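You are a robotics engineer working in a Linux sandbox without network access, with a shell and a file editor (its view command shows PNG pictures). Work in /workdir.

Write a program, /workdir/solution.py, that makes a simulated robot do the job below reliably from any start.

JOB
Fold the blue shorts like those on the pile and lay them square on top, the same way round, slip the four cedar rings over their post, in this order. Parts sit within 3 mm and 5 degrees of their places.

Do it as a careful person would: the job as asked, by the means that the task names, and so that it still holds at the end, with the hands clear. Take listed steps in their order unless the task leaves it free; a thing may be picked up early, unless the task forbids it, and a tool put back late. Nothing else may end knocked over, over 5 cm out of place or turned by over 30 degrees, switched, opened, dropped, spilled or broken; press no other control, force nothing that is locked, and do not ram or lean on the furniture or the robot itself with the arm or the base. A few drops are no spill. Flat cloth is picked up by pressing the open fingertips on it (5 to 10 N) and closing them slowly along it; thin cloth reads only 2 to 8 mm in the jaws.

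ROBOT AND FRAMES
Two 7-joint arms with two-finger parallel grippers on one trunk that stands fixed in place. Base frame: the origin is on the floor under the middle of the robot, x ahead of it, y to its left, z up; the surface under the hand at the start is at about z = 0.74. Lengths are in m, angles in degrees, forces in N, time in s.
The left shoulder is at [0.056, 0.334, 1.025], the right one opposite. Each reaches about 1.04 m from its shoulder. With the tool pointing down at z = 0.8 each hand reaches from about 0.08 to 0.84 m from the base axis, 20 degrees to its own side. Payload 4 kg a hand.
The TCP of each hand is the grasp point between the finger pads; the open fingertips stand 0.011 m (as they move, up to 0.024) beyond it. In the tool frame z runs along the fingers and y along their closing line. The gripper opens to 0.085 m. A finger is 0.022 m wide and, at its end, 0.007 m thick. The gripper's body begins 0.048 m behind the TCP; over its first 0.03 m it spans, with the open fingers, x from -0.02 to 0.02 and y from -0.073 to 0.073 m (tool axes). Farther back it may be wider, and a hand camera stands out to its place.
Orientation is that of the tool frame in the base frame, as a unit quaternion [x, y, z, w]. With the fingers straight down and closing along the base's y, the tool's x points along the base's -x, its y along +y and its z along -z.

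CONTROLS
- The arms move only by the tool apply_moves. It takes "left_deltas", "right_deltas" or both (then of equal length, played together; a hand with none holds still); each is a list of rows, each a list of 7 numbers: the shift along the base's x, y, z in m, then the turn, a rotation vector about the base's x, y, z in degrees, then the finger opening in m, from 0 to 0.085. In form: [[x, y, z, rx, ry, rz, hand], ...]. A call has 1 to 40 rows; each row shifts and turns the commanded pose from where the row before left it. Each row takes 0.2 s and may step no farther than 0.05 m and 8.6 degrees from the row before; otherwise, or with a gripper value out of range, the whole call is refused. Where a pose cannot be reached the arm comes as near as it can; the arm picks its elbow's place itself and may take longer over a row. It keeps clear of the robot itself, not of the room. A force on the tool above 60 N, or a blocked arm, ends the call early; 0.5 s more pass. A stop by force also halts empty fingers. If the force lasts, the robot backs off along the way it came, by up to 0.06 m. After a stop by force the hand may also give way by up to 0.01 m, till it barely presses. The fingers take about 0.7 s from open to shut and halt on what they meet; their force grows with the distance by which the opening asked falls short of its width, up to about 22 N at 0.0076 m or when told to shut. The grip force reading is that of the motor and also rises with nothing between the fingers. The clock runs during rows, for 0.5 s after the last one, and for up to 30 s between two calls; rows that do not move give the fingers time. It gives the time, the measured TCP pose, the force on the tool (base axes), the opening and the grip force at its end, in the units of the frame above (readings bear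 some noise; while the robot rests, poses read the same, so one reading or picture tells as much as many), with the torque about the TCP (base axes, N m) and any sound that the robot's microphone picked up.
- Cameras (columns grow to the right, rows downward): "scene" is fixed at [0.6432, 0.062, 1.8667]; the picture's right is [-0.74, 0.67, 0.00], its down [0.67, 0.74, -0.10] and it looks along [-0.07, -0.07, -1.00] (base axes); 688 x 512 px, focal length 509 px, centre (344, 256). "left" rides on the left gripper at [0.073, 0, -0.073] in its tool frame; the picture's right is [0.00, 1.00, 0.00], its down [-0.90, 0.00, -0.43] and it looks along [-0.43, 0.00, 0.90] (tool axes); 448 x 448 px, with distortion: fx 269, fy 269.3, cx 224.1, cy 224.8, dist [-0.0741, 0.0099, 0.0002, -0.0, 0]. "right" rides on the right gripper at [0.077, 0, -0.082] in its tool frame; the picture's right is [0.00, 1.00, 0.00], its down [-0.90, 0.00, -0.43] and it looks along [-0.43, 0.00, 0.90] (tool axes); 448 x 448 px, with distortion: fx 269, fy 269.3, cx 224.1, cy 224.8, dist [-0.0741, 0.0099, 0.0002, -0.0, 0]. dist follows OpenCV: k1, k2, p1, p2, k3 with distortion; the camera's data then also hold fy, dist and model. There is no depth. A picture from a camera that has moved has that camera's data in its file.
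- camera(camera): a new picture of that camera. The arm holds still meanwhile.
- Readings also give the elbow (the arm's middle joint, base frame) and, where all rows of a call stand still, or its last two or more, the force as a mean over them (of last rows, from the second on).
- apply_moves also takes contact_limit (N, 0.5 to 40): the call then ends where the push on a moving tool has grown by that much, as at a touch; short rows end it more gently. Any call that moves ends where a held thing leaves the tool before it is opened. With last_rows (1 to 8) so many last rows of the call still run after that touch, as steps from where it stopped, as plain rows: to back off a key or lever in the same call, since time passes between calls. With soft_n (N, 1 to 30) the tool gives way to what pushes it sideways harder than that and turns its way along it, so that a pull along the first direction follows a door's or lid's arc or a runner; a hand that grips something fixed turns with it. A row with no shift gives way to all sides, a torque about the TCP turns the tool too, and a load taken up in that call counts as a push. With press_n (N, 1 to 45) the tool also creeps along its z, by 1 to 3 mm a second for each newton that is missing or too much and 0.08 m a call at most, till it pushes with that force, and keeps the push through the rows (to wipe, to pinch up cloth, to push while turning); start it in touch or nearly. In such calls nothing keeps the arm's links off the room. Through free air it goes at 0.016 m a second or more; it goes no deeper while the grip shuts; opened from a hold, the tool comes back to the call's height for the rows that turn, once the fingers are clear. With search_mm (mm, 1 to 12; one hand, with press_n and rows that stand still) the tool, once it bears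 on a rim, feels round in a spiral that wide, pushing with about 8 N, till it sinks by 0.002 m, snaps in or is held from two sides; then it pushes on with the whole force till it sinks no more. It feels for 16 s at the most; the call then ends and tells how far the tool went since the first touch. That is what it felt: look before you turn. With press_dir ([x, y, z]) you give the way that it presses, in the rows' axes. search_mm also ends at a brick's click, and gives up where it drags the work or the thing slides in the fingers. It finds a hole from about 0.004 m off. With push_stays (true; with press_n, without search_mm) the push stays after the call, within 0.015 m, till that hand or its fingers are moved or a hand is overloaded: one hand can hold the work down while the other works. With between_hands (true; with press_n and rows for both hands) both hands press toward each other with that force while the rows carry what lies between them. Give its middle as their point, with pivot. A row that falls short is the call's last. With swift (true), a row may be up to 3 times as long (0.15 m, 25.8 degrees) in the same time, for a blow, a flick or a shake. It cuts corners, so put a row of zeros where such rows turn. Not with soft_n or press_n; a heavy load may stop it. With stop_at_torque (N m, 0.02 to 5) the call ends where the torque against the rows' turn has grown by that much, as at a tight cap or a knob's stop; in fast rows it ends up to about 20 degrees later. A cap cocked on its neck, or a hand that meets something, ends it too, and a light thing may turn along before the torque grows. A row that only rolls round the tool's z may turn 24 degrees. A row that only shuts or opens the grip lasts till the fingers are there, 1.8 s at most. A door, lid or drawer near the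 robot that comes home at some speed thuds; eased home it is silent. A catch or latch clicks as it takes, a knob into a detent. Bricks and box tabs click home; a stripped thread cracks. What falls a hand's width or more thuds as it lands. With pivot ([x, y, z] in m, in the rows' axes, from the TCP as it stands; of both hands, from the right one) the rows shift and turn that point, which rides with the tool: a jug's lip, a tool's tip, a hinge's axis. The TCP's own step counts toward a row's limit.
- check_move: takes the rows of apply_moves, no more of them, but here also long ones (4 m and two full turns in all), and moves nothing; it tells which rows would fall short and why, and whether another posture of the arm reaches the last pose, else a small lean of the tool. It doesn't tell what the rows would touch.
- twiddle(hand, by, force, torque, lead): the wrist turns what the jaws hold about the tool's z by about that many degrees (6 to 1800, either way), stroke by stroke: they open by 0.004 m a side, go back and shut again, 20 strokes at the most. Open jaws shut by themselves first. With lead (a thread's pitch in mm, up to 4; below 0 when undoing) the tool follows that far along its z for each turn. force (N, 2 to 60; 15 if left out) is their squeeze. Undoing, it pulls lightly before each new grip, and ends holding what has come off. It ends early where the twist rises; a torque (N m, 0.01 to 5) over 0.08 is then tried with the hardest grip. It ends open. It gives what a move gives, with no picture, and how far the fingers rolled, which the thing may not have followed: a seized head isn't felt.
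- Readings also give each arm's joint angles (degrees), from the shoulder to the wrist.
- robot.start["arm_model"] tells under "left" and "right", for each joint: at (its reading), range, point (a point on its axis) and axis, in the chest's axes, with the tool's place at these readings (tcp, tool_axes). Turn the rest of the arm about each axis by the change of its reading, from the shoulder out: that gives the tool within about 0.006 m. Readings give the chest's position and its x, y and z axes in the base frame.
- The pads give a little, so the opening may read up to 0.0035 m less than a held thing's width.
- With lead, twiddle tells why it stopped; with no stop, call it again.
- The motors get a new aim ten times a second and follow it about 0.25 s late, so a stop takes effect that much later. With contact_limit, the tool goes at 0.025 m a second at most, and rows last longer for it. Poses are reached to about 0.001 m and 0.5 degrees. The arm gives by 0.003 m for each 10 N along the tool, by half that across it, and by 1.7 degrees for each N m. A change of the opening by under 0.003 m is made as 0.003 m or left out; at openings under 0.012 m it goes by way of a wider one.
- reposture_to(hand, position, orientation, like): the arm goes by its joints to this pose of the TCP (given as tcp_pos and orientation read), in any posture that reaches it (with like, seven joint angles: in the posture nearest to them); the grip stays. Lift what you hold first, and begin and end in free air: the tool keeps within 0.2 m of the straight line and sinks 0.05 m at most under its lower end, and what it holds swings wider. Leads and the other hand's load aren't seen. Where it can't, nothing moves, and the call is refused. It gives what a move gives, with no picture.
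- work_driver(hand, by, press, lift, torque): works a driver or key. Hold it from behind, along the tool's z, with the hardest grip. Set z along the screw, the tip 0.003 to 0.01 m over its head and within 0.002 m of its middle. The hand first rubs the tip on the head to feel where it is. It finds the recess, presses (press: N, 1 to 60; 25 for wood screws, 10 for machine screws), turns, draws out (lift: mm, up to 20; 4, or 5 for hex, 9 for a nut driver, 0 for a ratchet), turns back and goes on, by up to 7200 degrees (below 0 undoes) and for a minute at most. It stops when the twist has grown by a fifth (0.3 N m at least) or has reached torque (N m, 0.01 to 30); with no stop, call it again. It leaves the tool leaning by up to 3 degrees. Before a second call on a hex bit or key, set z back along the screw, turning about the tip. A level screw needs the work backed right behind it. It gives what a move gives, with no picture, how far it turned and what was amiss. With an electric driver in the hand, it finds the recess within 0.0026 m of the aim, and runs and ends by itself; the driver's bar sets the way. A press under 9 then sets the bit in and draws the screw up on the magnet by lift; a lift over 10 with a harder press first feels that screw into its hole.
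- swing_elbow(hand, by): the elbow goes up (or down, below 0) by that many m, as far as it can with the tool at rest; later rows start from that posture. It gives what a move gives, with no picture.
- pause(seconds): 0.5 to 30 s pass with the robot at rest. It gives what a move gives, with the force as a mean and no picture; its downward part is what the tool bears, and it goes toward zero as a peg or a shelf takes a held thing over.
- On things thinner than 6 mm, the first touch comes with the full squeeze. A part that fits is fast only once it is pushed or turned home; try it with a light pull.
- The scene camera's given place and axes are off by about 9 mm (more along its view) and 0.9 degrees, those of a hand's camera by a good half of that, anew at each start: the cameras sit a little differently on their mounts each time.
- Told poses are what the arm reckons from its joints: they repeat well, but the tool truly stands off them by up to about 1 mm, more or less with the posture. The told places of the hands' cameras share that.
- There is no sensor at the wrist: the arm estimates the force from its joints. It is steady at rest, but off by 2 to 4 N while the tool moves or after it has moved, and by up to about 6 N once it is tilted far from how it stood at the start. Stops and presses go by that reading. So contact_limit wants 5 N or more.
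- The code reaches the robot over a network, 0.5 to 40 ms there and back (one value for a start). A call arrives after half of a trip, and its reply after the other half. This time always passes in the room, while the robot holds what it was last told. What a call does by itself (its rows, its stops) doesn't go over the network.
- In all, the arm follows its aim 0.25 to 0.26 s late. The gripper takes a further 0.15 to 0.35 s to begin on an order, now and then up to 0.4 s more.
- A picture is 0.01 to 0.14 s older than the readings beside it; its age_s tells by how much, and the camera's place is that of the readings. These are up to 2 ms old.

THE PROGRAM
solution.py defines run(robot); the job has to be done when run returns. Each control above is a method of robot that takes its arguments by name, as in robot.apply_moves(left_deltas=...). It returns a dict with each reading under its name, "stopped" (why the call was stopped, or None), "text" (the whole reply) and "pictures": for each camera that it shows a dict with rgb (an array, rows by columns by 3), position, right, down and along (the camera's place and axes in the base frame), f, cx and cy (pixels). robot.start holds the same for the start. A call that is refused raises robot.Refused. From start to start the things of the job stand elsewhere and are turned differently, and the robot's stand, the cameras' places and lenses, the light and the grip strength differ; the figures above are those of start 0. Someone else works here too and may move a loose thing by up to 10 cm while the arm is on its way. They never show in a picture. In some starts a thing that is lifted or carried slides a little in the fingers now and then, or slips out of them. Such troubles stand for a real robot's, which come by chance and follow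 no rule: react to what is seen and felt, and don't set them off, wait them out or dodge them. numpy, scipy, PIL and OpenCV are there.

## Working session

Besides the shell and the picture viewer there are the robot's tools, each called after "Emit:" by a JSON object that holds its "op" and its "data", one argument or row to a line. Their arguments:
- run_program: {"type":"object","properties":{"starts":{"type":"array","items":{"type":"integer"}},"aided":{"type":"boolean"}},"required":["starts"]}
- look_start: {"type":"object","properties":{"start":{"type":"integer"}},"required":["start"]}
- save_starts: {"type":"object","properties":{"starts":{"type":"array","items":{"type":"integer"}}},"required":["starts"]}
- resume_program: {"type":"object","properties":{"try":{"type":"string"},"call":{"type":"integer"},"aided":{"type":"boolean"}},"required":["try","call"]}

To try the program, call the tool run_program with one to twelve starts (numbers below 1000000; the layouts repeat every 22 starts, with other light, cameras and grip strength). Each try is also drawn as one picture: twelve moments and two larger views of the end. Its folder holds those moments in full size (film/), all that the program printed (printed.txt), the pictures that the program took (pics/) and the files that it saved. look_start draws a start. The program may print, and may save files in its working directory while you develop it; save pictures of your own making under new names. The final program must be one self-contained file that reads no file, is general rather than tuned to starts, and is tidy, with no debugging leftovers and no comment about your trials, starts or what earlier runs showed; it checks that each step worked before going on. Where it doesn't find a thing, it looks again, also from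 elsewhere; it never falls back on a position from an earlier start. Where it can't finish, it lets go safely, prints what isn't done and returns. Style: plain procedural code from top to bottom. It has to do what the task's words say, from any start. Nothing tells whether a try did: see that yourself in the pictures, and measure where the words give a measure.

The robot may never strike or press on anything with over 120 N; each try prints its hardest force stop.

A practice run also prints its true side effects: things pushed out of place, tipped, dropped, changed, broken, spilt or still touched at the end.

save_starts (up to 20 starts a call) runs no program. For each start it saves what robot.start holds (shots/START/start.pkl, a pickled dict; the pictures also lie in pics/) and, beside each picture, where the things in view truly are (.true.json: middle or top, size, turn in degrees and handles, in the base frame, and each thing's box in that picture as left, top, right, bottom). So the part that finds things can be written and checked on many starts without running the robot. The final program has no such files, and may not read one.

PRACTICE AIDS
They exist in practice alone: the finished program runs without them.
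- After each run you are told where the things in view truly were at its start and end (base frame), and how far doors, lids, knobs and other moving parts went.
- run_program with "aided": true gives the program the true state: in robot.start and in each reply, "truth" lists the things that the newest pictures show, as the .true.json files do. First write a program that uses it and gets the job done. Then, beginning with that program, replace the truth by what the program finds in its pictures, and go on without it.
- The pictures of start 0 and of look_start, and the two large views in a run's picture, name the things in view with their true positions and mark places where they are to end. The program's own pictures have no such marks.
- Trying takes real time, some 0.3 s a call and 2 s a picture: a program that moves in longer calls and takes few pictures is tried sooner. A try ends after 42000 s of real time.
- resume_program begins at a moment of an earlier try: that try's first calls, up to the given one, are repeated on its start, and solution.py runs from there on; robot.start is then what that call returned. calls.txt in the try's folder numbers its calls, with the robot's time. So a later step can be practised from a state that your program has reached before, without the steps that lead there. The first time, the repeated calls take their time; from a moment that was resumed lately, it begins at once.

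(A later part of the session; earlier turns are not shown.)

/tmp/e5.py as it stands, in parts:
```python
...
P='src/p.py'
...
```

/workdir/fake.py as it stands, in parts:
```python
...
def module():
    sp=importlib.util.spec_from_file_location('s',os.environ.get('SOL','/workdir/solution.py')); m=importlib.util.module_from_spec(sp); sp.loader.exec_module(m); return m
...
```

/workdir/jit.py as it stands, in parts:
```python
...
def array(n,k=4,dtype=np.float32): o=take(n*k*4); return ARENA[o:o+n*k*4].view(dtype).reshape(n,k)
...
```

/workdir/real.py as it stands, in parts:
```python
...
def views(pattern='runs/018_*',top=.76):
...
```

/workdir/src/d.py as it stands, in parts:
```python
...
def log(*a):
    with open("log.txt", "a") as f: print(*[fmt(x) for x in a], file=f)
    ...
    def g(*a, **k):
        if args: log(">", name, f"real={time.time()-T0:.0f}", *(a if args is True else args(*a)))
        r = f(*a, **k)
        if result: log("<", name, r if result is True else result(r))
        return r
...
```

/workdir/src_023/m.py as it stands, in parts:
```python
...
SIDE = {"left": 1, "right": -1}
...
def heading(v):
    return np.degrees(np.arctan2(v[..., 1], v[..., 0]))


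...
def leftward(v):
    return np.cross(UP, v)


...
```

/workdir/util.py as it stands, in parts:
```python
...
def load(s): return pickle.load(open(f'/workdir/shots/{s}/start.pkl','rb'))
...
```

```bash
cd /workdir; for s in 2 57 10; do echo == $s; grep -E "BERTH|PILE |move_pile|> push|< push|< fit_shape|TIME|> drag" runs/024_start$s/log.txt | cut -c1-200 | tail -32; done; grep -n "MOVE!" runs/024_start80/log.txt | cut -c1-300 | head
```

```text
== 2
< fit_shape [[0.707, 0.529, 0.74], [0.918, 0.397, 0.0], 0.006, 0.004]
< fit_shape [[0.439, 0.777, 0.74], [0.939, -0.344, -0.0], 0.063, 0.019]
BERTH [0.825, 0.221, 0.74] -29.088 from [0.882, 0.447, 0.74] 23.412
> move_pile real=630 [[0.785, 0.409, 0.74], [0.874, -0.486, -0.0]] 0.025 True
> drag real=630 [[0.785, 0.409, 0.74], [0.874, -0.486, -0.0]]
< fit_shape [[0.747, 0.494, 0.74], [0.999, -0.052, -0.0], 0.006, 0.004]
PILE [0.867, 0.342, 0.74] -2.96 guess [0.849, 0.317, 0.74] -6.588
> drag real=707 [[0.785, 0.409, 0.74], [0.874, -0.486, -0.0]]
< fit_shape [[0.791, 0.421, 0.74], [0.868, -0.496, -0.0], 0.007, 0.004]
PILE [0.829, 0.232, 0.74] -29.742 guess [0.825, 0.221, 0.74] -29.088
< move_pile True
TIME
> move_pile real=6912 [[0.707, 0.529, 0.74], [0.918, 0.397, 0.0]] 0.007 False
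> push real=6912 [[0.707, 0.529, 0.74], [0.918, 0.397, 0.0]]
< push True
< fit_shape [[0.516, 0.565, 0.74], [0.78, 0.626, 0.0], 0.253, 0.048]
PILE [0.869, 0.363, 0.74] -1.549 guess [0.869, 0.363, 0.74] -1.549
> push real=6987 [[0.707, 0.529, 0.74], [0.918, 0.397, 0.0]]
< push True
< fit_shape [[0.517, 0.566, 0.74], [0.775, 0.632, 0.0], 0.258, 0.048]
PILE [0.86, 0.446, 0.74] 20.687 guess [0.86, 0.446, 0.74] 20.687
> push real=7049 [[0.707, 0.529, 0.74], [0.918, 0.397, 0.0]]
< push True
< fit_shape [[0.516, 0.566, 0.74], [0.776, 0.631, 0.0], 0.243, 0.041]
PILE [0.88, 0.449, 0.74] 21.803 guess [0.88, 0.449, 0.74] 21.803
< move_pile True
== 57
< fit_shape [[0.757, 0.485, 0.74], [1.0, -0.002, -0.0], 0.008, 0.004]
PILE [0.884, 0.34, 0.74] -0.109 guess [0.872, 0.322, 0.74] -13.665
> drag real=957 [[0.882, 0.43, 0.74], [0.655, -0.755, -0.0]]
< fit_shape [[0.78, 0.462, 0.74], [0.986, -0.165, -0.0], 0.007, 0.004]
PILE [0.881, 0.298, 0.74] -9.504 guess [0.866, 0.278, 0.74] -30.109
> drag real=1009 [[0.882, 0.43, 0.74], [0.655, -0.755, -0.0]]
< fit_shape [[0.8, 0.448, 0.74], [0.951, -0.309, -0.0], 0.007, 0.004]
PILE [0.876, 0.271, 0.74] -18.022 guess [0.862, 0.253, 0.74] -39.504
> push real=1063 [[0.882, 0.43, 0.74], [0.655, -0.755, -0.0]]
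< push True
< fit_shape [[0.811, 0.397, 0.74], [0.879, -0.477, -0.0], 0.007, 0.004]
PILE [0.854, 0.209, 0.74] -28.461 guess [0.851, 0.208, 0.74] -29.775
> push real=1103 [[0.882, 0.43, 0.74], [0.655, -0.755, -0.0]]
< push True
< fit_shape [[0.919, 0.437, 0.74], [0.649, -0.76, -0.0], 0.008, 0.004]
PILE [0.892, 0.246, 0.74] -49.502 guess [0.879, 0.233, 0.74] -46.551
> push real=1137 [[0.882, 0.43, 0.74], [0.655, -0.755, -0.0]]
< push False
< move_pile True
TIME
> move_pile real=7643 [[0.694, 0.488, 0.74], [0.835, 0.551, 0.0]] 0.007 False
> push real=7643 [[0.694, 0.488, 0.74], [0.835, 0.551, 0.0]]
< push True
< fit_shape [[0.899, 0.529, 0.74], [0.966, -0.258, -0.0], 0.008, 0.003]
PILE [0.985, 0.356, 0.74] -14.94 guess [0.965, 0.332, 0.74] -12.932
> push real=7707 [[0.694, 0.488, 0.74], [0.835, 0.551, 0.0]]
< push True
< fit_shape [[0.909, 0.613, 0.74], [0.986, -0.167, -0.0], 0.009, 0.003]
PILE [1.01, 0.449, 0.74] -9.594 guess [1.003, 0.427, 0.74] -9.147
> push real=7751 [[0.694, 0.488, 0.74], [0.835, 0.551, 0.0]]
< push False
< move_pile False
== 10
< move_pile True
TIME
> move_pile real=7523 [[0.31, -0.801, 0.74], [0.652, -0.758, 0.0]] 0.007 False
> push real=7523 [[0.31, -0.801, 0.74], [0.652, -0.758, 0.0]]
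< push True
< fit_shape [[0.336, -0.612, 0.74], [0.996, -0.094, -0.0], 0.007, 0.004]
PILE [0.449, -0.769, 0.74] -5.383 guess [0.442, -0.766, 0.74] -6.935
> push real=7580 [[0.31, -0.801, 0.74], [0.652, -0.758, 0.0]]
< push True
< fit_shape [[0.301, -0.721, 0.74], [0.94, -0.342, -0.0], 0.008, 0.005]
PILE [0.371, -0.901, 0.74] -19.982 guess [0.362, -0.893, 0.74] -23.666
> push real=7636 [[0.31, -0.801, 0.74], [0.652, -0.758, 0.0]]
< push True
< fit_shape [[0.315, -0.811, 0.74], [0.679, -0.734, -0.0], 0.007, 0.005]
PILE [0.295, -1.002, 0.74] -47.248 guess [0.292, -0.991, 0.74] -50.799
> push real=7697 [[0.31, -0.801, 0.74], [0.652, -0.758, 0.0]]
< push True
< fit_shape [[0.298, -0.791, 0.74], [0.646, -0.763, -0.0], 0.009, 0.005]
PILE [0.27, -0.981, 0.74] -49.733 guess [0.282, -0.994, 0.74] -48.048
> push real=7745 [[0.31, -0.801, 0.74], [0.652, -0.758, 0.0]]
< push True
< fit_shape [[0.301, -0.797, 0.74], [0.643, -0.766, -0.0], 0.01, 0.005]
PILE [0.272, -0.987, 0.74] -49.962 guess [0.273, -0.993, 0.74] -50.078
> push real=7794 [[0.31, -0.801, 0.74], [0.652, -0.758, 0.0]]
< push True
< fit_shape [[0.334, -0.789, 0.74], [0.628, -0.778, -0.0], 0.007, 0.004]
PILE [0.301, -0.979, 0.74] -51.076 guess [0.279, -0.985, 0.74] -50.134
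> push real=7840 [[0.31, -0.801, 0.74], [0.652, -0.758, 0.0]]
< push True
< fit_shape [[0.307, -0.8, 0.74], [0.661, -0.75, -0.0], 0.008, 0.004]
PILE [0.283, -0.991, 0.74] -48.588 guess [0.283, -0.992, 0.74] -48.754
< move_pile True
76:   MOVE! t=219.4 real=783 l:[0.882, 0.156, 0.787] lean26 F[-0.4, -0.4, 3.6] g0.0801 ['stopped in row 12 (left hand): the arm was blocked; the commanded pose is now the measured one']
85:   MOVE! t=231.8 real=824 l:[0.882, 0.156, 0.786] lean24 F[-1.6, 1.4, 4.7] g0.0801 ['stopped in row 12 (left hand): the arm was blocked; the commanded pose is now the measured one']
94:   MOVE! t=244.5 real=890 l:[0.879, 0.154, 0.786] lean24 F[-2.7, 0.8, 2.6] g0.0803 ['stopped in row 12 (left hand): the arm was blocked; the commanded pose is now the measured one']
110:   MOVE! t=273.8 real=1258 l:[0.753, 0.532, 1.027] lean14 F[-1.2, -1.0, -0.5] g0.0068 r:[0.455, 0.517, 1.016] lean55 F[3.3, 1.2, -0.5] g0.0055 ["stopped in row 10 (right hand): the force on the tool changed by as much as was asked; the commanded pose now lies on the row's line, as far along as t
141:   MOVE! t=389.9 real=3132 l:[0.867, 0.555, 0.768] lean30 F[1.0, -0.8, 4.1] g0.0275 r:[0.724, 0.271, 0.767] lean47 F[0.9, -0.6, 4.8] g0.0 ['stopped in row 1 (right hand): the force on the tool passed its limit at 81 N (the readings are from after the stop); the commanded pose is now the measured
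167:   MOVE! t=463.6 real=4230 l:[0.875, 0.532, 0.997] lean43 F[-0.4, -2.2, 0.9] g0.004 r:[0.734, 0.267, 0.996] lean49 F[2.0, 3.8, 1.1] g0.002 ["stopped in row 5 (left hand): the force on the tool changed by as much as was asked; the commanded pose now lies on the row's line, as far along as the too
182:   MOVE! t=501.5 real=4662 l:[0.44, 0.639, 1.038] lean0 F[3.1, -4.2, -0.2] g0.0068 r:[0.588, 0.231, 1.037] lean24 F[-1.3, 5.5, 1.0] g0.004 ["stopped in row 7 (left hand): the force on the tool changed by as much as was asked; the commanded pose now lies on the row's line, as far along as the too
196:   MOVE! t=543.2 real=5349 l:[0.847, 0.575, 1.034] lean32 F[-1.7, -3.1, 0.2] g0.0044 r:[0.608, 0.264, 1.035] lean34 F[2.3, 2.9, 0.9] g0.0059 ["stopped in row 7 (right hand): the force on the tool changed by as much as was asked; the commanded pose now lies on the row's line, as far along as the 
225:   MOVE! t=622.5 real=6225 l:[0.375, 0.507, 1.034] lean0 F[2.5, -4.3, -0.3] g0.0035 r:[0.645, 0.196, 1.032] lean26 F[-2.4, 4.7, 1.0] g0.004 ["stopped in row 6 (left hand): the force on the tool changed by as much as was asked; the commanded pose now lies on the row's line, as far along as the to
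```

View /workdir/v/a.png

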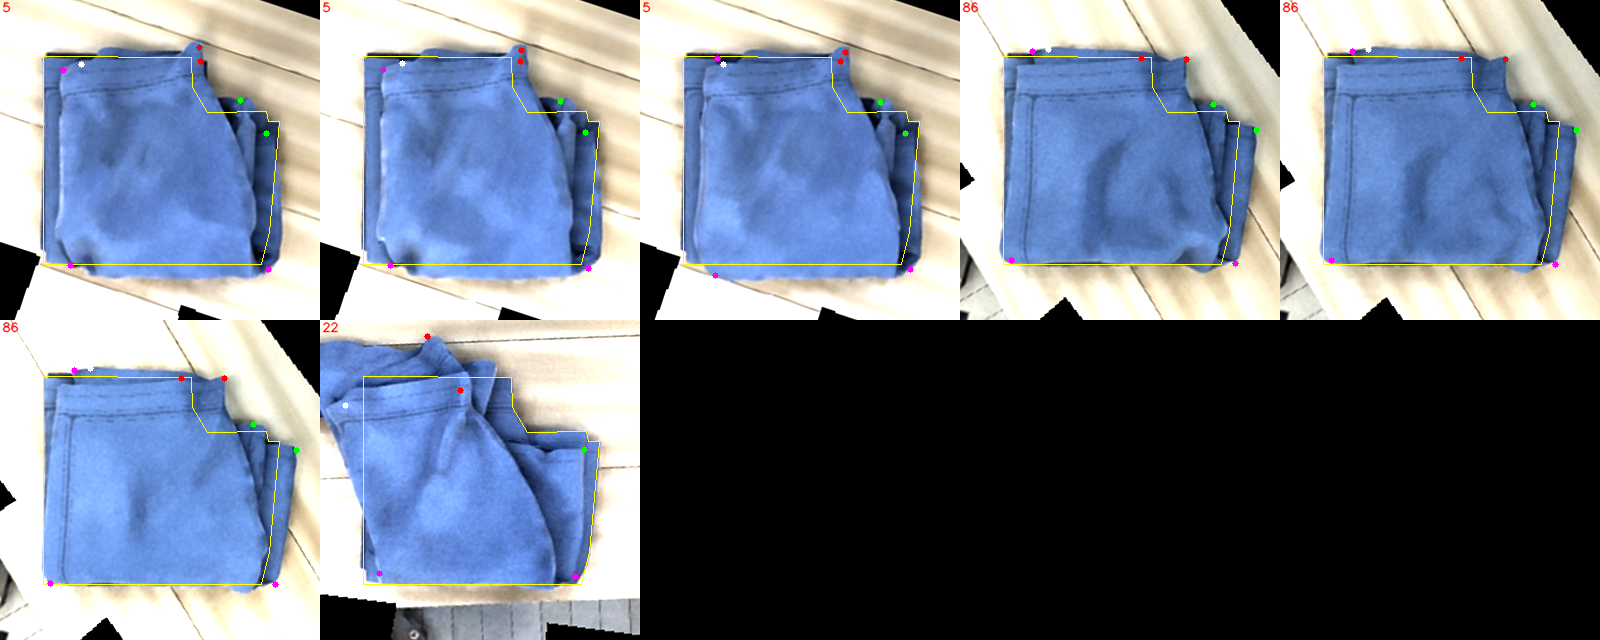

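```bash
cd /workdir; export OMP_NUM_THREADS=1; awk '/^VIEW 11 /,/^VIEW 12 /' runs/024_start2/log.txt | cut -c1-330; awk '/^VIEW 14 /,/^VIEW 15 /' runs/024_start29/log.txt | cut -c1-330; cat plans2.py; cat util.py | head -40; python3 - <<'E'
import pickle,numpy as np
for s in (2,29,57,80,10,25):
    w=pickle.load(open(f'/workdir/runs/024_start{s}/world.pkl','rb')); print(s,np.round(w['table'][0],3),np.round(np.degrees(np.arctan2(w['table'][1][1],w['table'][1][0]))),np.round(w['pile'][0],3),[(t['kind'][0],np.round(t['place'][:2],2).tolist()) for t in w['things']])
E
```

```text
VIEW 11 pic 40 0.15 {'own_corners': [[0.761, 0.631, 0.741], [0.62, 0.828, 0.751], [0.283, 0.55, 0.743], [0.558, 0.371, 0.761]], 'neck': [0.414, 0.458, 0.745], 'top_z': 0.797, 'lies_open': 0.62}
< find_waist {'ends': [[[0.55, 0.389, 0.745], [0.843, -0.538, -0.0]], [[0.286, 0.553, 0.745], [-0.878, 0.479, 0.0]]], 'whole': True, 'seam': [[0.432, 0.496, 0.745], [0.554, 0.833, 0.0]]}
> spread real=4640 [[[0.55, 0.389, 0.745], [0.843, -0.538, -0.0]], [[0.286, 0.553, 0.745], [-0.878, 0.479, 0.0]]]
   move t=474.8 real=4676 l:[0.287, 0.553, 0.765] lean0 F[-2.6, 1.7, 6.8] g0.0403 r:[0.55, 0.387, 0.768] lean30 F[0.0, 0.2, 3.0] g0.04 
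   move t=476.5 real=4716 l:[0.289, 0.552, 0.767] lean0 F[3.3, -1.4, 12.0] g0.0059 r:[0.541, 0.392, 0.768] lean30 F[-7.3, 4.2, 3.4] g0.0059 
< grip True
> tauten real=4716 0.25 0.33
   move t=478.3 real=4781 l:[0.318, 0.576, 1.004] lean0 F[2.3, -2.6, -1.7] g0.0049 r:[0.565, 0.415, 0.995] lean44 F[-6.2, 2.7, -0.9] g0.0049 
   MOVE! t=479.9 real=4849 l:[0.316, 0.58, 1.006] lean0 F[2.9, -2.3, -1.1] g0.0049 r:[0.562, 0.42, 0.999] lean44 F[-2.5, 1.3, -2.0] g0.0049 ["stopped in row 5 (left hand): the force on the tool changed by as much as was asked; the commanded pose now lies on the row's line, as far along as the tool got"]
< tauten 0.291
> lay real=4849 left [0.99, [0.701, 0.365, 0.74], [0.609, -0.793, 0.0]] 0.291 {'left': 0.44, 'right': 0.44}
   move t=490.0 real=5273 l:[0.797, 0.449, 0.812] lean60 F[-7.4, 0.3, 2.5] g0.0049 r:[0.588, 0.273, 0.779] lean16 F[2.6, 1.1, 1.8] g0.0043 
   move t=494.0 real=5383 l:[0.846, 0.458, 0.9] lean61 F[-2.7, 2.0, 1.0] g0.0851 r:[0.569, 0.224, 0.893] lean16 F[0.4, 0.8, -1.2] g0.0848 
< lay True
< spread True
VIEW 12 pic 43 0.171 {'own_corners': [[0.29, 0.531, 0.743], [0.653, 0.79, 0.762], [0.816, 0.485, 0.763], [0.556, 0.291, 0.772]], 'neck': [0.688, 0.394, 0.749], 'top_z': 0.787, 'lies_open': 0.69}
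VIEW 14 pic 42 0.158 {'own_corners': [[0.687, 0.552, 0.741], [0.526, 0.732, 0.771], [0.291, 0.607, 0.757], [0.435, 0.307, 0.76]], 'neck': [0.338, 0.464, 0.742], 'top_z': 0.779, 'lies_open': 0.66}
< find_waist {'ends': [[[0.449, 0.331, 0.745], [0.319, -0.948, -0.0]], [[0.307, 0.61, 0.745], [-0.522, 0.853, 0.0]]], 'whole': True, 'seam': [[0.417, 0.481, 0.745], [0.865, 0.501, 0.0]]}
> spread real=4882 [[[0.449, 0.331, 0.745], [0.319, -0.948, -0.0]], [[0.307, 0.61, 0.745], [-0.522, 0.853, 0.0]]]
   move t=504.5 real=4943 l:[0.307, 0.61, 0.765] lean0 F[-1.4, 0.8, 5.8] g0.0408 r:[0.453, 0.332, 0.767] lean14 F[-0.8, -1.1, 3.6] g0.0403 
   move t=505.8 real=5005 l:[0.309, 0.61, 0.767] lean1 F[0.9, -1.2, 12.3] g0.0065 r:[0.452, 0.335, 0.768] lean14 F[-1.6, 2.0, 5.6] g0.0211 
< grip True
> tauten real=5005 0.25 0.33
   move t=507.6 real=5088 l:[0.308, 0.607, 1.004] lean0 F[0.4, -0.2, -1.0] g0.0055 r:[0.45, 0.332, 1.002] lean22 F[-1.5, -0.1, -0.6] g0.0048 
   MOVE! t=509.3 real=5152 l:[0.308, 0.613, 1.009] lean0 F[1.7, -2.6, -0.9] g0.0053 r:[0.448, 0.331, 1.01] lean22 F[-2.6, 1.9, -0.4] g0.0048 ["stopped in row 5 (right hand): the force on the tool changed by as much as was asked; the commanded pose now lies on the row's line, as far along as the tool got"]
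< tauten 0.31
> lay real=5152 left [0.656, [0.71, 0.356, 0.74], [0.609, -0.793, 0.0]] 0.31 {'left': 0.44, 'right': 0.44}
   move t=518.8 real=5432 l:[0.813, 0.448, 0.777] lean61 F[-1.4, -2.5, -2.6] g0.0031 r:[0.586, 0.259, 0.777] lean14 F[-1.3, 2.4, 6.4] g0.0043 
   move t=522.1 real=5531 l:[0.864, 0.455, 0.9] lean61 F[0.9, -0.2, -3.6] g0.0852 r:[0.567, 0.209, 0.894] lean14 F[-0.3, 0.2, 0.6] g0.0852 
< lay True
< spread True
VIEW 15 pic 45 0.152 {'own_corners': [[0.338, 0.566, 0.751], [0.702, 0.748, 0.743], [0.853, 0.471, 0.781], [0.571, 0.292, 0.77]], 'neck': [0.696, 0.407, 0.746], 'top_z': 0.789, 'lies_open': 0.64}
from plans import *
def job(st):
    m,heap=setup(st); im=np.full((250,320,3),255,np.uint8); S=165; T=truth0(st)
    px=lambda P: np.round(np.c_[160-np.atleast_2d(P)[:,1]*S,235-np.atleast_2d(P)[:,0]*S]).astype(np.int32)
    def poly(P,c): cv2.polylines(im,[px(P)],True,c,1,cv2.LINE_AA)
    th=[]
    for t in T:
        k={'ring post':'post','cedar ring':'ring'}.get(t['name']); p=m.at(np.array(t['centre']),.7475)
        if k and all(m.span(p,x['place'])>.01 for x in th): th.append(dict(kind=k,place=p))
    m.now['things']=th; m.now['shorts']=m.at(heap,.74)+m.way(np.arange(0,360,1.))*[.14,.14,0]+np.outer(m.way(np.arange(0,360,1.))@m.leftward(m.now['table'][1]),m.leftward(m.now['table'][1]))*.025
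    moves=[]
    def shift(h,t,g): moves.append((t['place'],g,t['kind'],m.stretch(h,t['place'],g),min(m.stretch(x,g,m.now['home']) for x in m.HANDS))); t['place']=g
    m.shift=shift; m.make_room(); G=m.on_table(np.arange(0,.72,.012)[:,None],np.arange(-.8,.8,.012)).reshape(-1,3)
    for q in px(G[m.in_the_way(G)]): cv2.circle(im,tuple(q),1,(235,235,235),-1)
    poly(np.array([m.on_table(u,v) for u,v in ((0,-.8),(0,.8),(.72,.8),(.72,-.8))]),(0,0,0)); poly(m.placed(m.PILE,*m.now['pile']),(200,0,0)); poly(m.now['shorts'],(150,150,150))
    for h in m.HANDS: cv2.circle(im,tuple(px(m.shoulder(h))[0]),int(.95*S),(200,200,200)); cv2.circle(im,tuple(px(m.shoulder(h))[0]),3,(0,0,0),-1)
    for a,b,k,*_ in moves: cv2.line(im,tuple(px(a)[0]),tuple(px(b)[0]),(200,160,255))
    for t in th: cv2.circle(im,tuple(px(t['place'])[0]),3+4*(t['kind']=='post'),(0,60,160),-1)
    home=m.now['pile']; B=m.now['berth']; bar=m.barred(B); m.now['pile']=B; m.plan_folding(); H=m.now['halving']; Sp=m.now['spreading']; Op={h:m.plan_opening(h,.45) for h in m.HANDS}
    c,p,f=min(Sp.values(),key=lambda x:x[0]); poly(m.placed(FLAT,p,-f),(0,150,0))
    lead=min(m.HANDS,key=lambda h:m.halving_cost(h,p+.02*f,p-.42*f)+H[h][0]); c,p,f=H[lead]; a=m.way(m.heading(f)-90+6); strip=m.placed(m.HALVED,p+.027*m.leftward(a),a); poly(strip,(0,0,255)); poly(m.placed(m.PILE,*B),(255,150,0))
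    cv2.putText(im,f"{st} hems {lead}",(5,15),0,.5,(0,0,0))
    return im,' | '.join([f'{st:2d}']+[f"{n} "+' '.join(f"{h[0]}{D[h][0]:.2f}" for h in D) for n,D in (('half',H),('spread',Sp),('open',Op))])+f" | stack {m.stacking_cost(B):.2f} move {m.span(m.placed(m.PILE_MIDDLE,*B),m.placed(m.PILE_MIDDLE,*home)):.2f} {m.wrap(m.heading(B[1])-PILES[st][1]):.0f} bar {int(bar)} "+' '.join(f"{k[0]}{a:.2f}/{b:.2f}" for _,_,k,a,b in moves)
if __name__=='__main__':
  with Pool(2) as p: R=p.map(job,map(int,sys.argv[1:]),1)
  ims=[r[0] for r in R]; print(*[r[1] for r in R],sep='\n')
  while len(ims)%5: ims.append(ims[0]*0+255)
  cv2.imwrite('v/a.png',np.vstack([np.hstack(ims[k:k+5]) for k in range(0,len(ims),5)]))
import numpy as np, cv2, pickle, json
from PIL import Image
def load(s): return pickle.load(open(f'/workdir/shots/{s}/start.pkl','rb'))
def loadpic(path):
    p=json.load(open(path.replace('.png','.json')))
    p={k:(np.array(v) if isinstance(v,list) else v) for k,v in p.items()}
    p['rgb']=np.array(Image.open(path).convert('RGB'))
    return p
def project(p,P):
    d=np.asarray(P,float)-p['position']
    z=d@p['along']; x=d@p['right']/z; y=d@p['down']/z
    if 'dist' in p:
        k1,k2,p1,p2,k3=p['dist']; r=x*x+y*y; g=1+k1*r+k2*r*r+k3*r**3
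        x,y=x*g+2*p1*x*y+p2*(r+2*x*x), y*g+p1*(r+2*y*y)+2*p2*x*y
    return np.stack([p['cx']+p['f']*x,p['cy']+p.get('fy',p['f'])*y],-1)
def ortho(p,c,half,res,z,yaw=0):
    # up = +x (turned by yaw), left = +y
    n=int(round(2*half/res)); a=half-(np.arange(n)+.5)*res
    X,Y=np.meshgrid(a,a,indexing='ij')
    cs,sn=np.cos(np.radians(yaw)),np.sin(np.radians(yaw))
    P=np.stack([c[0]+cs*X-sn*Y,c[1]+sn*X+cs*Y,np.full_like(X,z)],-1)
    uv=project(p,P).astype(np.float32)-0.5
    return cv2.remap(p['rgb'],uv[...,0],uv[...,1],cv2.INTER_CUBIC)
2 [0.397 0.4   0.74 ] 45.0 [0.707 0.529 0.74 ] [('p', [0.36, 0.75]), ('r', [0.82, 0.17]), ('r', [0.65, 0.22]), ('r', [0.29, 0.81]), ('r', [0.23, 0.73])]
29 [0.335 0.406 0.74 ] 45.0 [0.677 0.407 0.74 ] [('p', [0.13, 0.74]), ('r', [0.25, 0.66]), ('r', [0.28, 0.78]), ('r', [0.54, 0.37]), ('r', [0.58, 0.21])]
57 [0.416 0.41  0.74 ] 46.0 [0.694 0.488 0.74 ] [('p', [0.26, 0.92]), ('r', [0.29, 0.65]), ('r', [0.3, 0.79]), ('r', [0.83, 0.06]), ('r', [0.64, 0.21])]
80 [0.431 0.293 0.74 ] 45.0 [0.731 0.232 0.74 ] [('p', [0.41, 0.7]), ('r', [0.76, 0.41]), ('r', [0.56, 0.27]), ('r', [0.35, 0.82]), ('r', [0.29, 0.58])]
10 [ 0.32 -0.4   0.74] -44.0 [ 0.31  -0.801  0.74 ] [('p', [0.76, -0.33]), ('r', [0.72, -0.2]), ('r', [0.09, -0.85]), ('r', [0.61, -0.19]), ('r', [0.34, -0.51])]
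25 [ 0.434 -0.299  0.74 ] -44.0 [ 0.348 -0.667  0.74 ] [('p', [0.86, -0.11]), ('r', [0.73, -0.1]), ('r', [0.73, -0.23]), ('r', [0.45, -0.58]), ('r', [0.17, -0.71])]
```

```bash
cd /workdir; export OMP_NUM_THREADS=1; python3 sp.py 200 7 024; ls runs/024_start2 | head -30; ls runs/024_start2/film
```

```text
calls.txt
film
film.png
log.txt
pics
printed.txt
s001.pkl
s002.pkl
s003.pkl
s004.pkl
s005.pkl
s006.pkl
s007.pkl
s008.pkl
s009.pkl
s010.pkl
s011.pkl
s012.pkl
s013.pkl
s014.pkl
s015.pkl
s016.pkl
s017.pkl
s018.pkl
s019.pkl
s020.pkl
s021.pkl
s022.pkl
s023.pkl
s024.pkl
00_0s.png
01_29s.png
02_64s.png
03_122s.png
04_159s.png
05_201s.png
06_272s.png
07_339s.png
08_422s.png
09_526s.png
10_695s.png
11_815s.png
```

View /workdir/v/a.png

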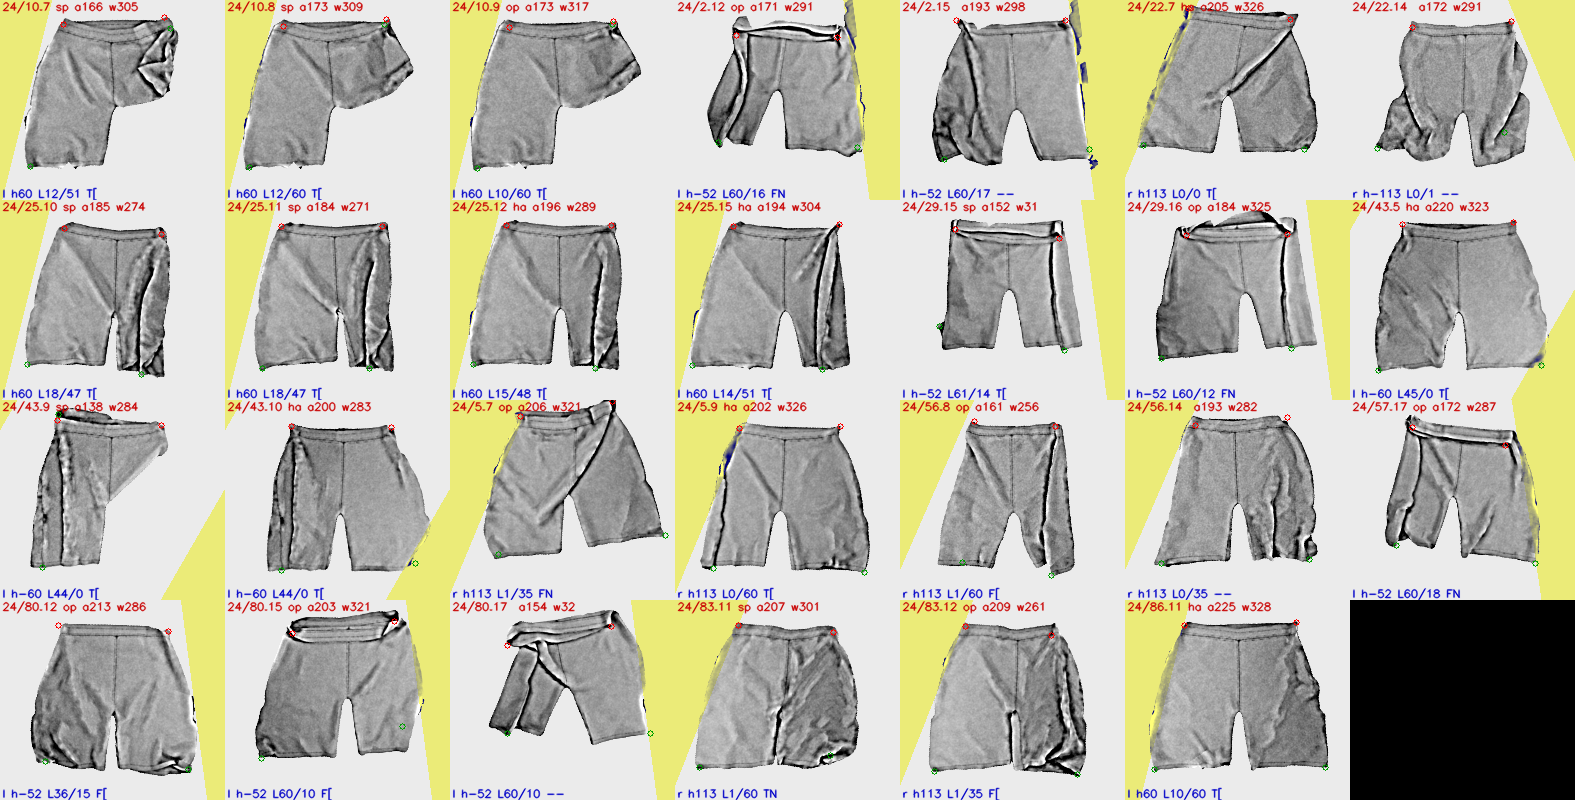

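```bash
cd /workdir; export OMP_NUM_THREADS=1; cat real.py; cat > y6.py <<'E'
import sys,real,re,glob,numpy as np
from fake import module
m=module()
for d in sorted(sum((glob.glob(f'runs/{x}_*') for x in sys.argv[1:]),[])):
    L=open(d+'/log.txt').read(); V={r['k']:r for r in real.views(d,.79)}; parts=re.split(r'\nVIEW ',L)[1:]
    for i,T in enumerate(parts[:-1]):
        k=int(T.split()[0]); g=re.search(r'> lay real=\d+ (\w+) (\[.*?\]\]) ([\d.]+)',T)
        if '> spread' not in T or not g or k+1 not in V: continue
        c,p,f=eval(g[2]); p,f=np.array(p),np.array(f)
        pre=T.split('< grip')[0].split('\n')[-2]; P=[np.array(eval(x)) for x in re.findall(r'[lr]:(\[.*?\])',pre)]; l0=re.findall(r'lean(\d+)',pre)
        v=real.load(m,V[k]); body=(v['middle']-P[0])@m.leftward(P[0]-P[1])  # body left of right->left line
        trail=(-f)@m.leftward(m.SIDE[g[1]]*m.leftward(f))
        end=T.split('> lay')[1].split('\n')[1]; leans=re.findall(r'lean(\d+)',end)
        t=V[k+1]['truth']; W=sorted(t['own_corners'][2:],key=lambda q:-(np.array(q)-p)@m.leftward(f))
        print(d[6:8],V[k+1]['name'],g[1][0],f"h{m.heading(f):.0f}",'FLIP' if body*trail<0 else 'same','grip',*l0,'end',*leans,'W',[(round(float((np.array(q)-p)@f)*1000),round((q[2]-.74)*1000)) for q in W],'neck',round(float((np.array(t['neck'])-p)@f)*1000))
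E
python3 y6.py 022 023 024
```

```text
import glob,re,numpy as np,cv2,pickle
def views(pattern='runs/018_*',top=.76):
    out=[]
    for d in sorted(glob.glob('/workdir/'+pattern)):
        for l in open(d+'/log.txt') if glob.glob(d+'/log.txt') else []:
            g=re.match(r'VIEW (\d+) pic (\d+) ([\d.]+) (\{.*\})',l)
            if g and glob.glob(f'{d}/v{int(g[1]):02d}.npz'):
                z=np.load(f'{d}/v{int(g[1]):02d}.npz')
                if z['origin'][2]<top: out.append(dict(name=d.split('start')[-1]+'.'+g[1],d=d,k=int(g[1]),pic=int(g[2]),truth=eval(g[4]),z=z))
    return out
def load(m,r):
    z=r['z']; n=z['mask'].shape[0]; s=np.arange(n)*m.CELL; P=z['origin']+np.stack(np.broadcast_arrays(s[:,None],s[None,:],0.),-1)
    return m.read_cloth(P,z['rgb'].astype(np.float32),z['mask'])
def crop(im,mask,n=160):
    c=np.argwhere(mask>0); c=(c.min(0)+c.max(0))/2; return np.ascontiguousarray(cv2.getRectSubPix(im,(2*n,2*n),(c[1],c[0]))[::-1,::-1])
23 0.11 r h113 same grip 1 1 end 0 1 W [(6, 3), (4, 1)] neck 11
23 11.6 r h120 same grip 1 0 end 12 12 W [(-40, 6), (15, 10)] neck 11
23 12.11 r h-113 same grip 33 14 end 35 1 W [(21, 24), (-2, 1)] neck 12
23 15.6 r h113 same grip 48 1 end 1 0 W [(15, 0), (32, 23)] neck 30
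23 17.9 r h120 same grip 50 20 end 1 0 W [(26, -10), (14, 8)] neck 29
23 20.7 l h60 same grip 58 18 end 16 43 W [(-11, 1), (-13, 1)] neck -33
23 3.10 l h52 same grip 58 16 end 14 60 W [(11, 4), (17, 22)] neck 18
23 6.8 l h-60 same grip 46 42 end 50 0 W [(5, 11), (6, 1)] neck -2
23 8.11 r h-113 same grip 1 8 end 0 0 W [(18, 25), (14, 1)] neck 17
23 9.7 r h-113 same grip 1 1 end 0 1 W [(13, 1), (-3, 8)] neck 12
24 10.7 l h60 same grip 59 40 end 12 51 W [(12, 9), (34, 8)] neck 30
24 10.8 l h60 same grip 32 56 end 12 60 W [(7, 9), (27, 9)] neck 24
24 10.9 l h60 same grip 32 54 end 10 60 W [(3, 12), (21, 11)] neck 20
24 2.12 l h-52 FLIP grip 0 30 end 60 16 W [(-25, 23), (-30, 32)] neck -31
24 2.15 l h-52 same grip 50 65 end 60 17 W [(23, 14), (23, 22)] neck 15
24 22.7 r h113 FLIP grip 64 0 end 0 0 W [(64, 5), (26, 35)] neck 47
24 22.14 r h-113 same grip 1 0 end 0 1 W [(3, 11), (20, 11)] neck 5
24 25.10 l h60 same grip 58 26 end 18 47 W [(-2, 1), (-22, 1)] neck -32
24 25.11 l h60 same grip 52 50 end 18 47 W [(7, 4), (6, 3)] neck -15
24 25.12 l h60 same grip 52 50 end 15 48 W [(9, 1), (9, 4)] neck 3
24 25.15 l h60 same grip 46 64 end 14 51 W [(4, 4), (10, 2)] neck 5
24 29.15 l h-52 FLIP grip 1 14 end 61 14 W [(-4, 41), (-34, 30)] neck -49
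24 29.16 l h-52 same grip 32 33 end 60 12 W [(-24, 37), (-20, 33)] neck -44
24 43.5 l h-60 same grip 18 1 end 45 0 W [(12, 9), (18, 13)] neck 17
24 43.9 l h-60 same grip 8 1 end 44 0 W [(23, 15), (7, 1)] neck 25
24 43.10 l h-60 same grip 52 1 end 44 0 W [(5, 2), (3, 2)] neck 2
24 5.7 r h113 FLIP grip 36 14 end 1 35 W [(38, 19), (84, 35)] neck 35
24 5.9 r h113 same grip 32 55 end 0 60 W [(-1, -34), (6, 4)] neck 8
24 56.8 r h113 same grip 0 52 end 1 60 W [(22, 2), (5, 28)] neck 9
24 56.14 r h113 same grip 0 1 end 0 35 W [(9, 4), (33, 2)] neck 31
24 57.17 l h-52 FLIP grip 1 64 end 60 18 W [(2, 53), (-57, 35)] neck -36
24 80.12 l h-52 same grip 38 47 end 36 15 W [(8, 1), (-9, 1)] neck 14
24 80.15 l h-52 FLIP grip 0 2 end 60 10 W [(-18, 44), (22, 37)] neck -43
24 80.17 l h-52 FLIP grip 1 10 end 60 10 W [(-54, 17), (5, 8)] neck -19
24 83.11 r h113 same grip 52 52 end 1 60 W [(8, 12), (-14, 1)] neck -2
24 83.12 r h113 same grip 0 32 end 1 35 W [(4, 10), (-23, 1)] neck -14
24 86.11 l h60 same grip 64 32 end 10 60 W [(8, 7), (18, 24)] neck 16
```

```bash
cd /workdir; export OMP_NUM_THREADS=1; cat plans.py | head -30; time python3 plans2.py 2 7 13 14 3 10 20 0 5 12
```

```text
import sys,numpy as np,cv2,pickle,time
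from fake import module,truth0,Fake
from world import TAB,PILES
from multiprocessing import Pool
FLAT=np.array([(0,-.178),(.04,-.185),(.26,-.27),(.46,-.285),(.46,-.03),(.28,0),(.46,.03),(.46,.285),(.26,.27),(.04,.185),(0,.178)])
def setup(st):
    m=module(); m.begin(Fake(st)); T=truth0(st); a,d=TAB[st]; A=m.way(a); L=m.leftward(A); heap=m.at(np.array([t for t in T if t['name']=='blue shorts'][0]['centre']))
    m.now.update(table=(m.at(A*d+L*(heap@L),.74),A),pile=(m.at(np.r_[PILES[st][0][:2],0],.74),m.way(PILES[st][1])),things=[]); return m,heap
def job(st):
    m,heap=setup(st); im=np.full((270,330,3),255,np.uint8); S=170; t=time.time()
    px=lambda P: np.round(np.c_[165-np.atleast_2d(P)[:,1]*S,245-np.atleast_2d(P)[:,0]*S]).astype(np.int32)
    def poly(P,c): cv2.polylines(im,[px(P)],True,c,1,cv2.LINE_AA)
    poly(np.array([m.on_table(u,v) for u,v in ((0,-.8),(0,.8),(.72,.8),(.72,-.8))]),(0,0,0)); poly(m.placed(m.PILE,*m.now['pile']),(200,0,0))
    for h in m.HANDS: cv2.circle(im,tuple(px(m.shoulder(h))[0]),int(.95*S),(200,200,200)); cv2.circle(im,tuple(px(m.shoulder(h))[0]),3,(0,0,0),-1)
    m.now['shorts']=m.at(heap,.74)+m.way(np.arange(0,360,1.))*[.14,.14,0]+np.outer(m.way(np.arange(0,360,1.))@m.leftward(m.now['table'][1]),m.leftward(m.now['table'][1]))*.025; poly(m.now['shorts'],(150,150,150))
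    home=m.now['pile']; B=m.now['berth']=m.now['pile']=m.choose_berth(); m.plan_folding(); H=m.now['halving']; Sp=m.now['spreading']; Op={h:m.plan_opening(h,.45) for h in m.HANDS}
    c,p,f=min(Sp.values(),key=lambda x:x[0]); poly(m.placed(FLAT,p,-f),(0,150,0))
    lead=min(m.HANDS,key=lambda h:m.halving_cost(h,p+.02*f,p-.42*f)+H[h][0]); hc=m.halving_cost(lead,p+.02*f,p-.42*f); c,p,f=H[lead]; a=m.way(m.heading(f)-90+6); strip=m.placed(m.HALVED,p+.027*m.leftward(a),a); poly(strip,(0,0,255)); poly(m.placed(m.PILE,*B),(255,150,0))
    cv2.putText(im,f"{st} hems {lead}",(5,15),0,.5,(0,0,0))
    return im,' | '.join([f'{st:2d}']+[f"{n} "+' '.join(f"{h[0]}{D[h][0]:.2f}" for h in D) for n,D in (('half',H),('spread',Sp),('open',Op))])+f" | hgrip {hc:.2f} cross {m.crossing_cost(p,p-.24*m.leftward(a)*-1*-1):.2f} stack {m.stacking_cost(B):.2f} move {m.span(m.placed(m.PILE_MIDDLE,*B),m.placed(m.PILE_MIDDLE,*home)):.2f} {m.wrap(m.heading(B[1])-PILES[st][1]):.0f} cpu {time.time()-t:.1f}"
if __name__=='__main__':
  with Pool(2) as p: R=p.map(job,map(int,sys.argv[1:]))
  ims=[r[0] for r in R]; print(*[r[1] for r in R],sep='\n')
  while len(ims)%4: ims.append(ims[0]*0+255)
  cv2.imwrite('v/a.png',np.vstack([np.hstack(ims[k:k+4]) for k in range(0,len(ims),4)]))
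 2 | half l0.41 r0.36 | spread l0.78 r1.02 | open l1.24 r1.06 | stack 0.04 move 0.26 -52 bar 0 p0.00/0.00 r0.00/0.00 r0.00/0.00 r0.01/0.01 r0.04/0.02
 7 | half l0.30 r0.15 | spread l0.59 r0.76 | open l0.90 r0.82 | stack 0.00 move 0.18 -45 bar 0 r0.00/0.00 r0.00/0.00 r0.00/0.00 r0.00/0.00
13 | half l0.42 r0.36 | spread l0.74 r1.12 | open l1.33 r1.00 | stack 0.08 move 0.26 -75 bar 0 r0.00/0.00 r0.00/0.00 r0.04/0.00
14 | half l0.29 r0.13 | spread l0.57 r0.72 | open l0.83 r0.77 | stack 0.00 move 0.07 -45 bar 0 p0.00/0.00 r0.03/0.00 r0.00/0.00 r0.02/0.01 r0.00/0.00
 3 | half l0.13 r0.42 | spread l0.61 r1.11 | open l1.36 r0.83 | stack 0.03 move 0.25 60 bar 1 p0.06/0.06 r0.03/0.05 r0.04/0.05 r0.00/0.05 r0.00/0.13
10 | half l0.12 r0.29 | spread l0.49 r0.98 | open l1.19 r0.69 | stack 0.01 move 0.40 52 bar 1 p0.03/0.03 r0.00/0.02 r0.03/0.03 r0.05/0.02
20 | half l0.14 r0.42 | spread l0.64 r1.13 | open l1.39 r0.87 | stack 0.01 move 0.20 52 bar 1 p0.05/0.05 r0.01/0.05 r0.02/0.05 r0.09/0.07
 0 | half l0.05 r0.01 | spread l0.16 r0.12 | open l0.21 r0.23 | stack 0.00 move 0.16 22 bar 0 p0.00/0.00 r0.00/0.00 r0.03/0.01 r0.02/0.01 r0.01/0.05
 5 | half l0.09 r0.01 | spread l0.18 r0.19 | open l0.29 r0.25 | stack 0.00 move 0.00 22 bar 0 p0.00/0.00 r0.03/0.02 r0.04/0.05 r0.00/0.03
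12 | half l0.04 r0.01 | spread l0.14 r0.08 | open l0.16 r0.21 | stack 0.00 move 0.14 15 bar 0 p0.01/0.01 r0.00/0.01 r0.00/0.01 r0.03/0.03 r0.02/0.09/workdir/plans2.py:23: DeprecationWarning: Conversion of an array with ndim > 0 to a scalar is deprecated, and will error in future. Ensure you extract a single element from your array before performing this operation. (Deprecated NumPy 1.25.)
  return im,' | '.join([f'{st:2d}']+[f"{n} "+' '.join(f"{h[0]}{D[h][0]:.2f}" for h in D) for n,D in (('half',H),('spread',Sp),('open',Op))])+f" | stack {m.stacking_cost(B):.2f} move {m.span(m.placed(m.PILE_MIDDLE,*B),m.placed(m.PILE_MIDDLE,*home)):.2f} {m.wrap(m.heading(B[1])-PILES[st][1]):.0f} bar {int(bar)} "+' '.join(f"{k[0]}{a:.2f}/{b:.2f}" for _,_,k,a,b in moves)
/workdir/plans2.py:23: DeprecationWarning: Conversion of an array with ndim > 0 to a scalar is deprecated, and will error in future. Ensure you extract a single element from your array before performing this operation. (Deprecated NumPy 1.25.)
  return im,' | '.join([f'{st:2d}']+[f"{n} "+' '.join(f"{h[0]}{D[h][0]:.2f}" for h in D) for n,D in (('half',H),('spread',Sp),('open',Op))])+f" | stack {m.stacking_cost(B):.2f} move {m.span(m.placed(m.PILE_MIDDLE,*B),m.placed(m.PILE_MIDDLE,*home)):.2f} {m.wrap(m.heading(B[1])-PILES[st][1]):.0f} bar {int(bar)} "+' '.join(f"{k[0]}{a:.2f}/{b:.2f}" for _,_,k,a,b in moves)

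real	2m58.382s
user	5m37.280s
sys	0m5.365s
```

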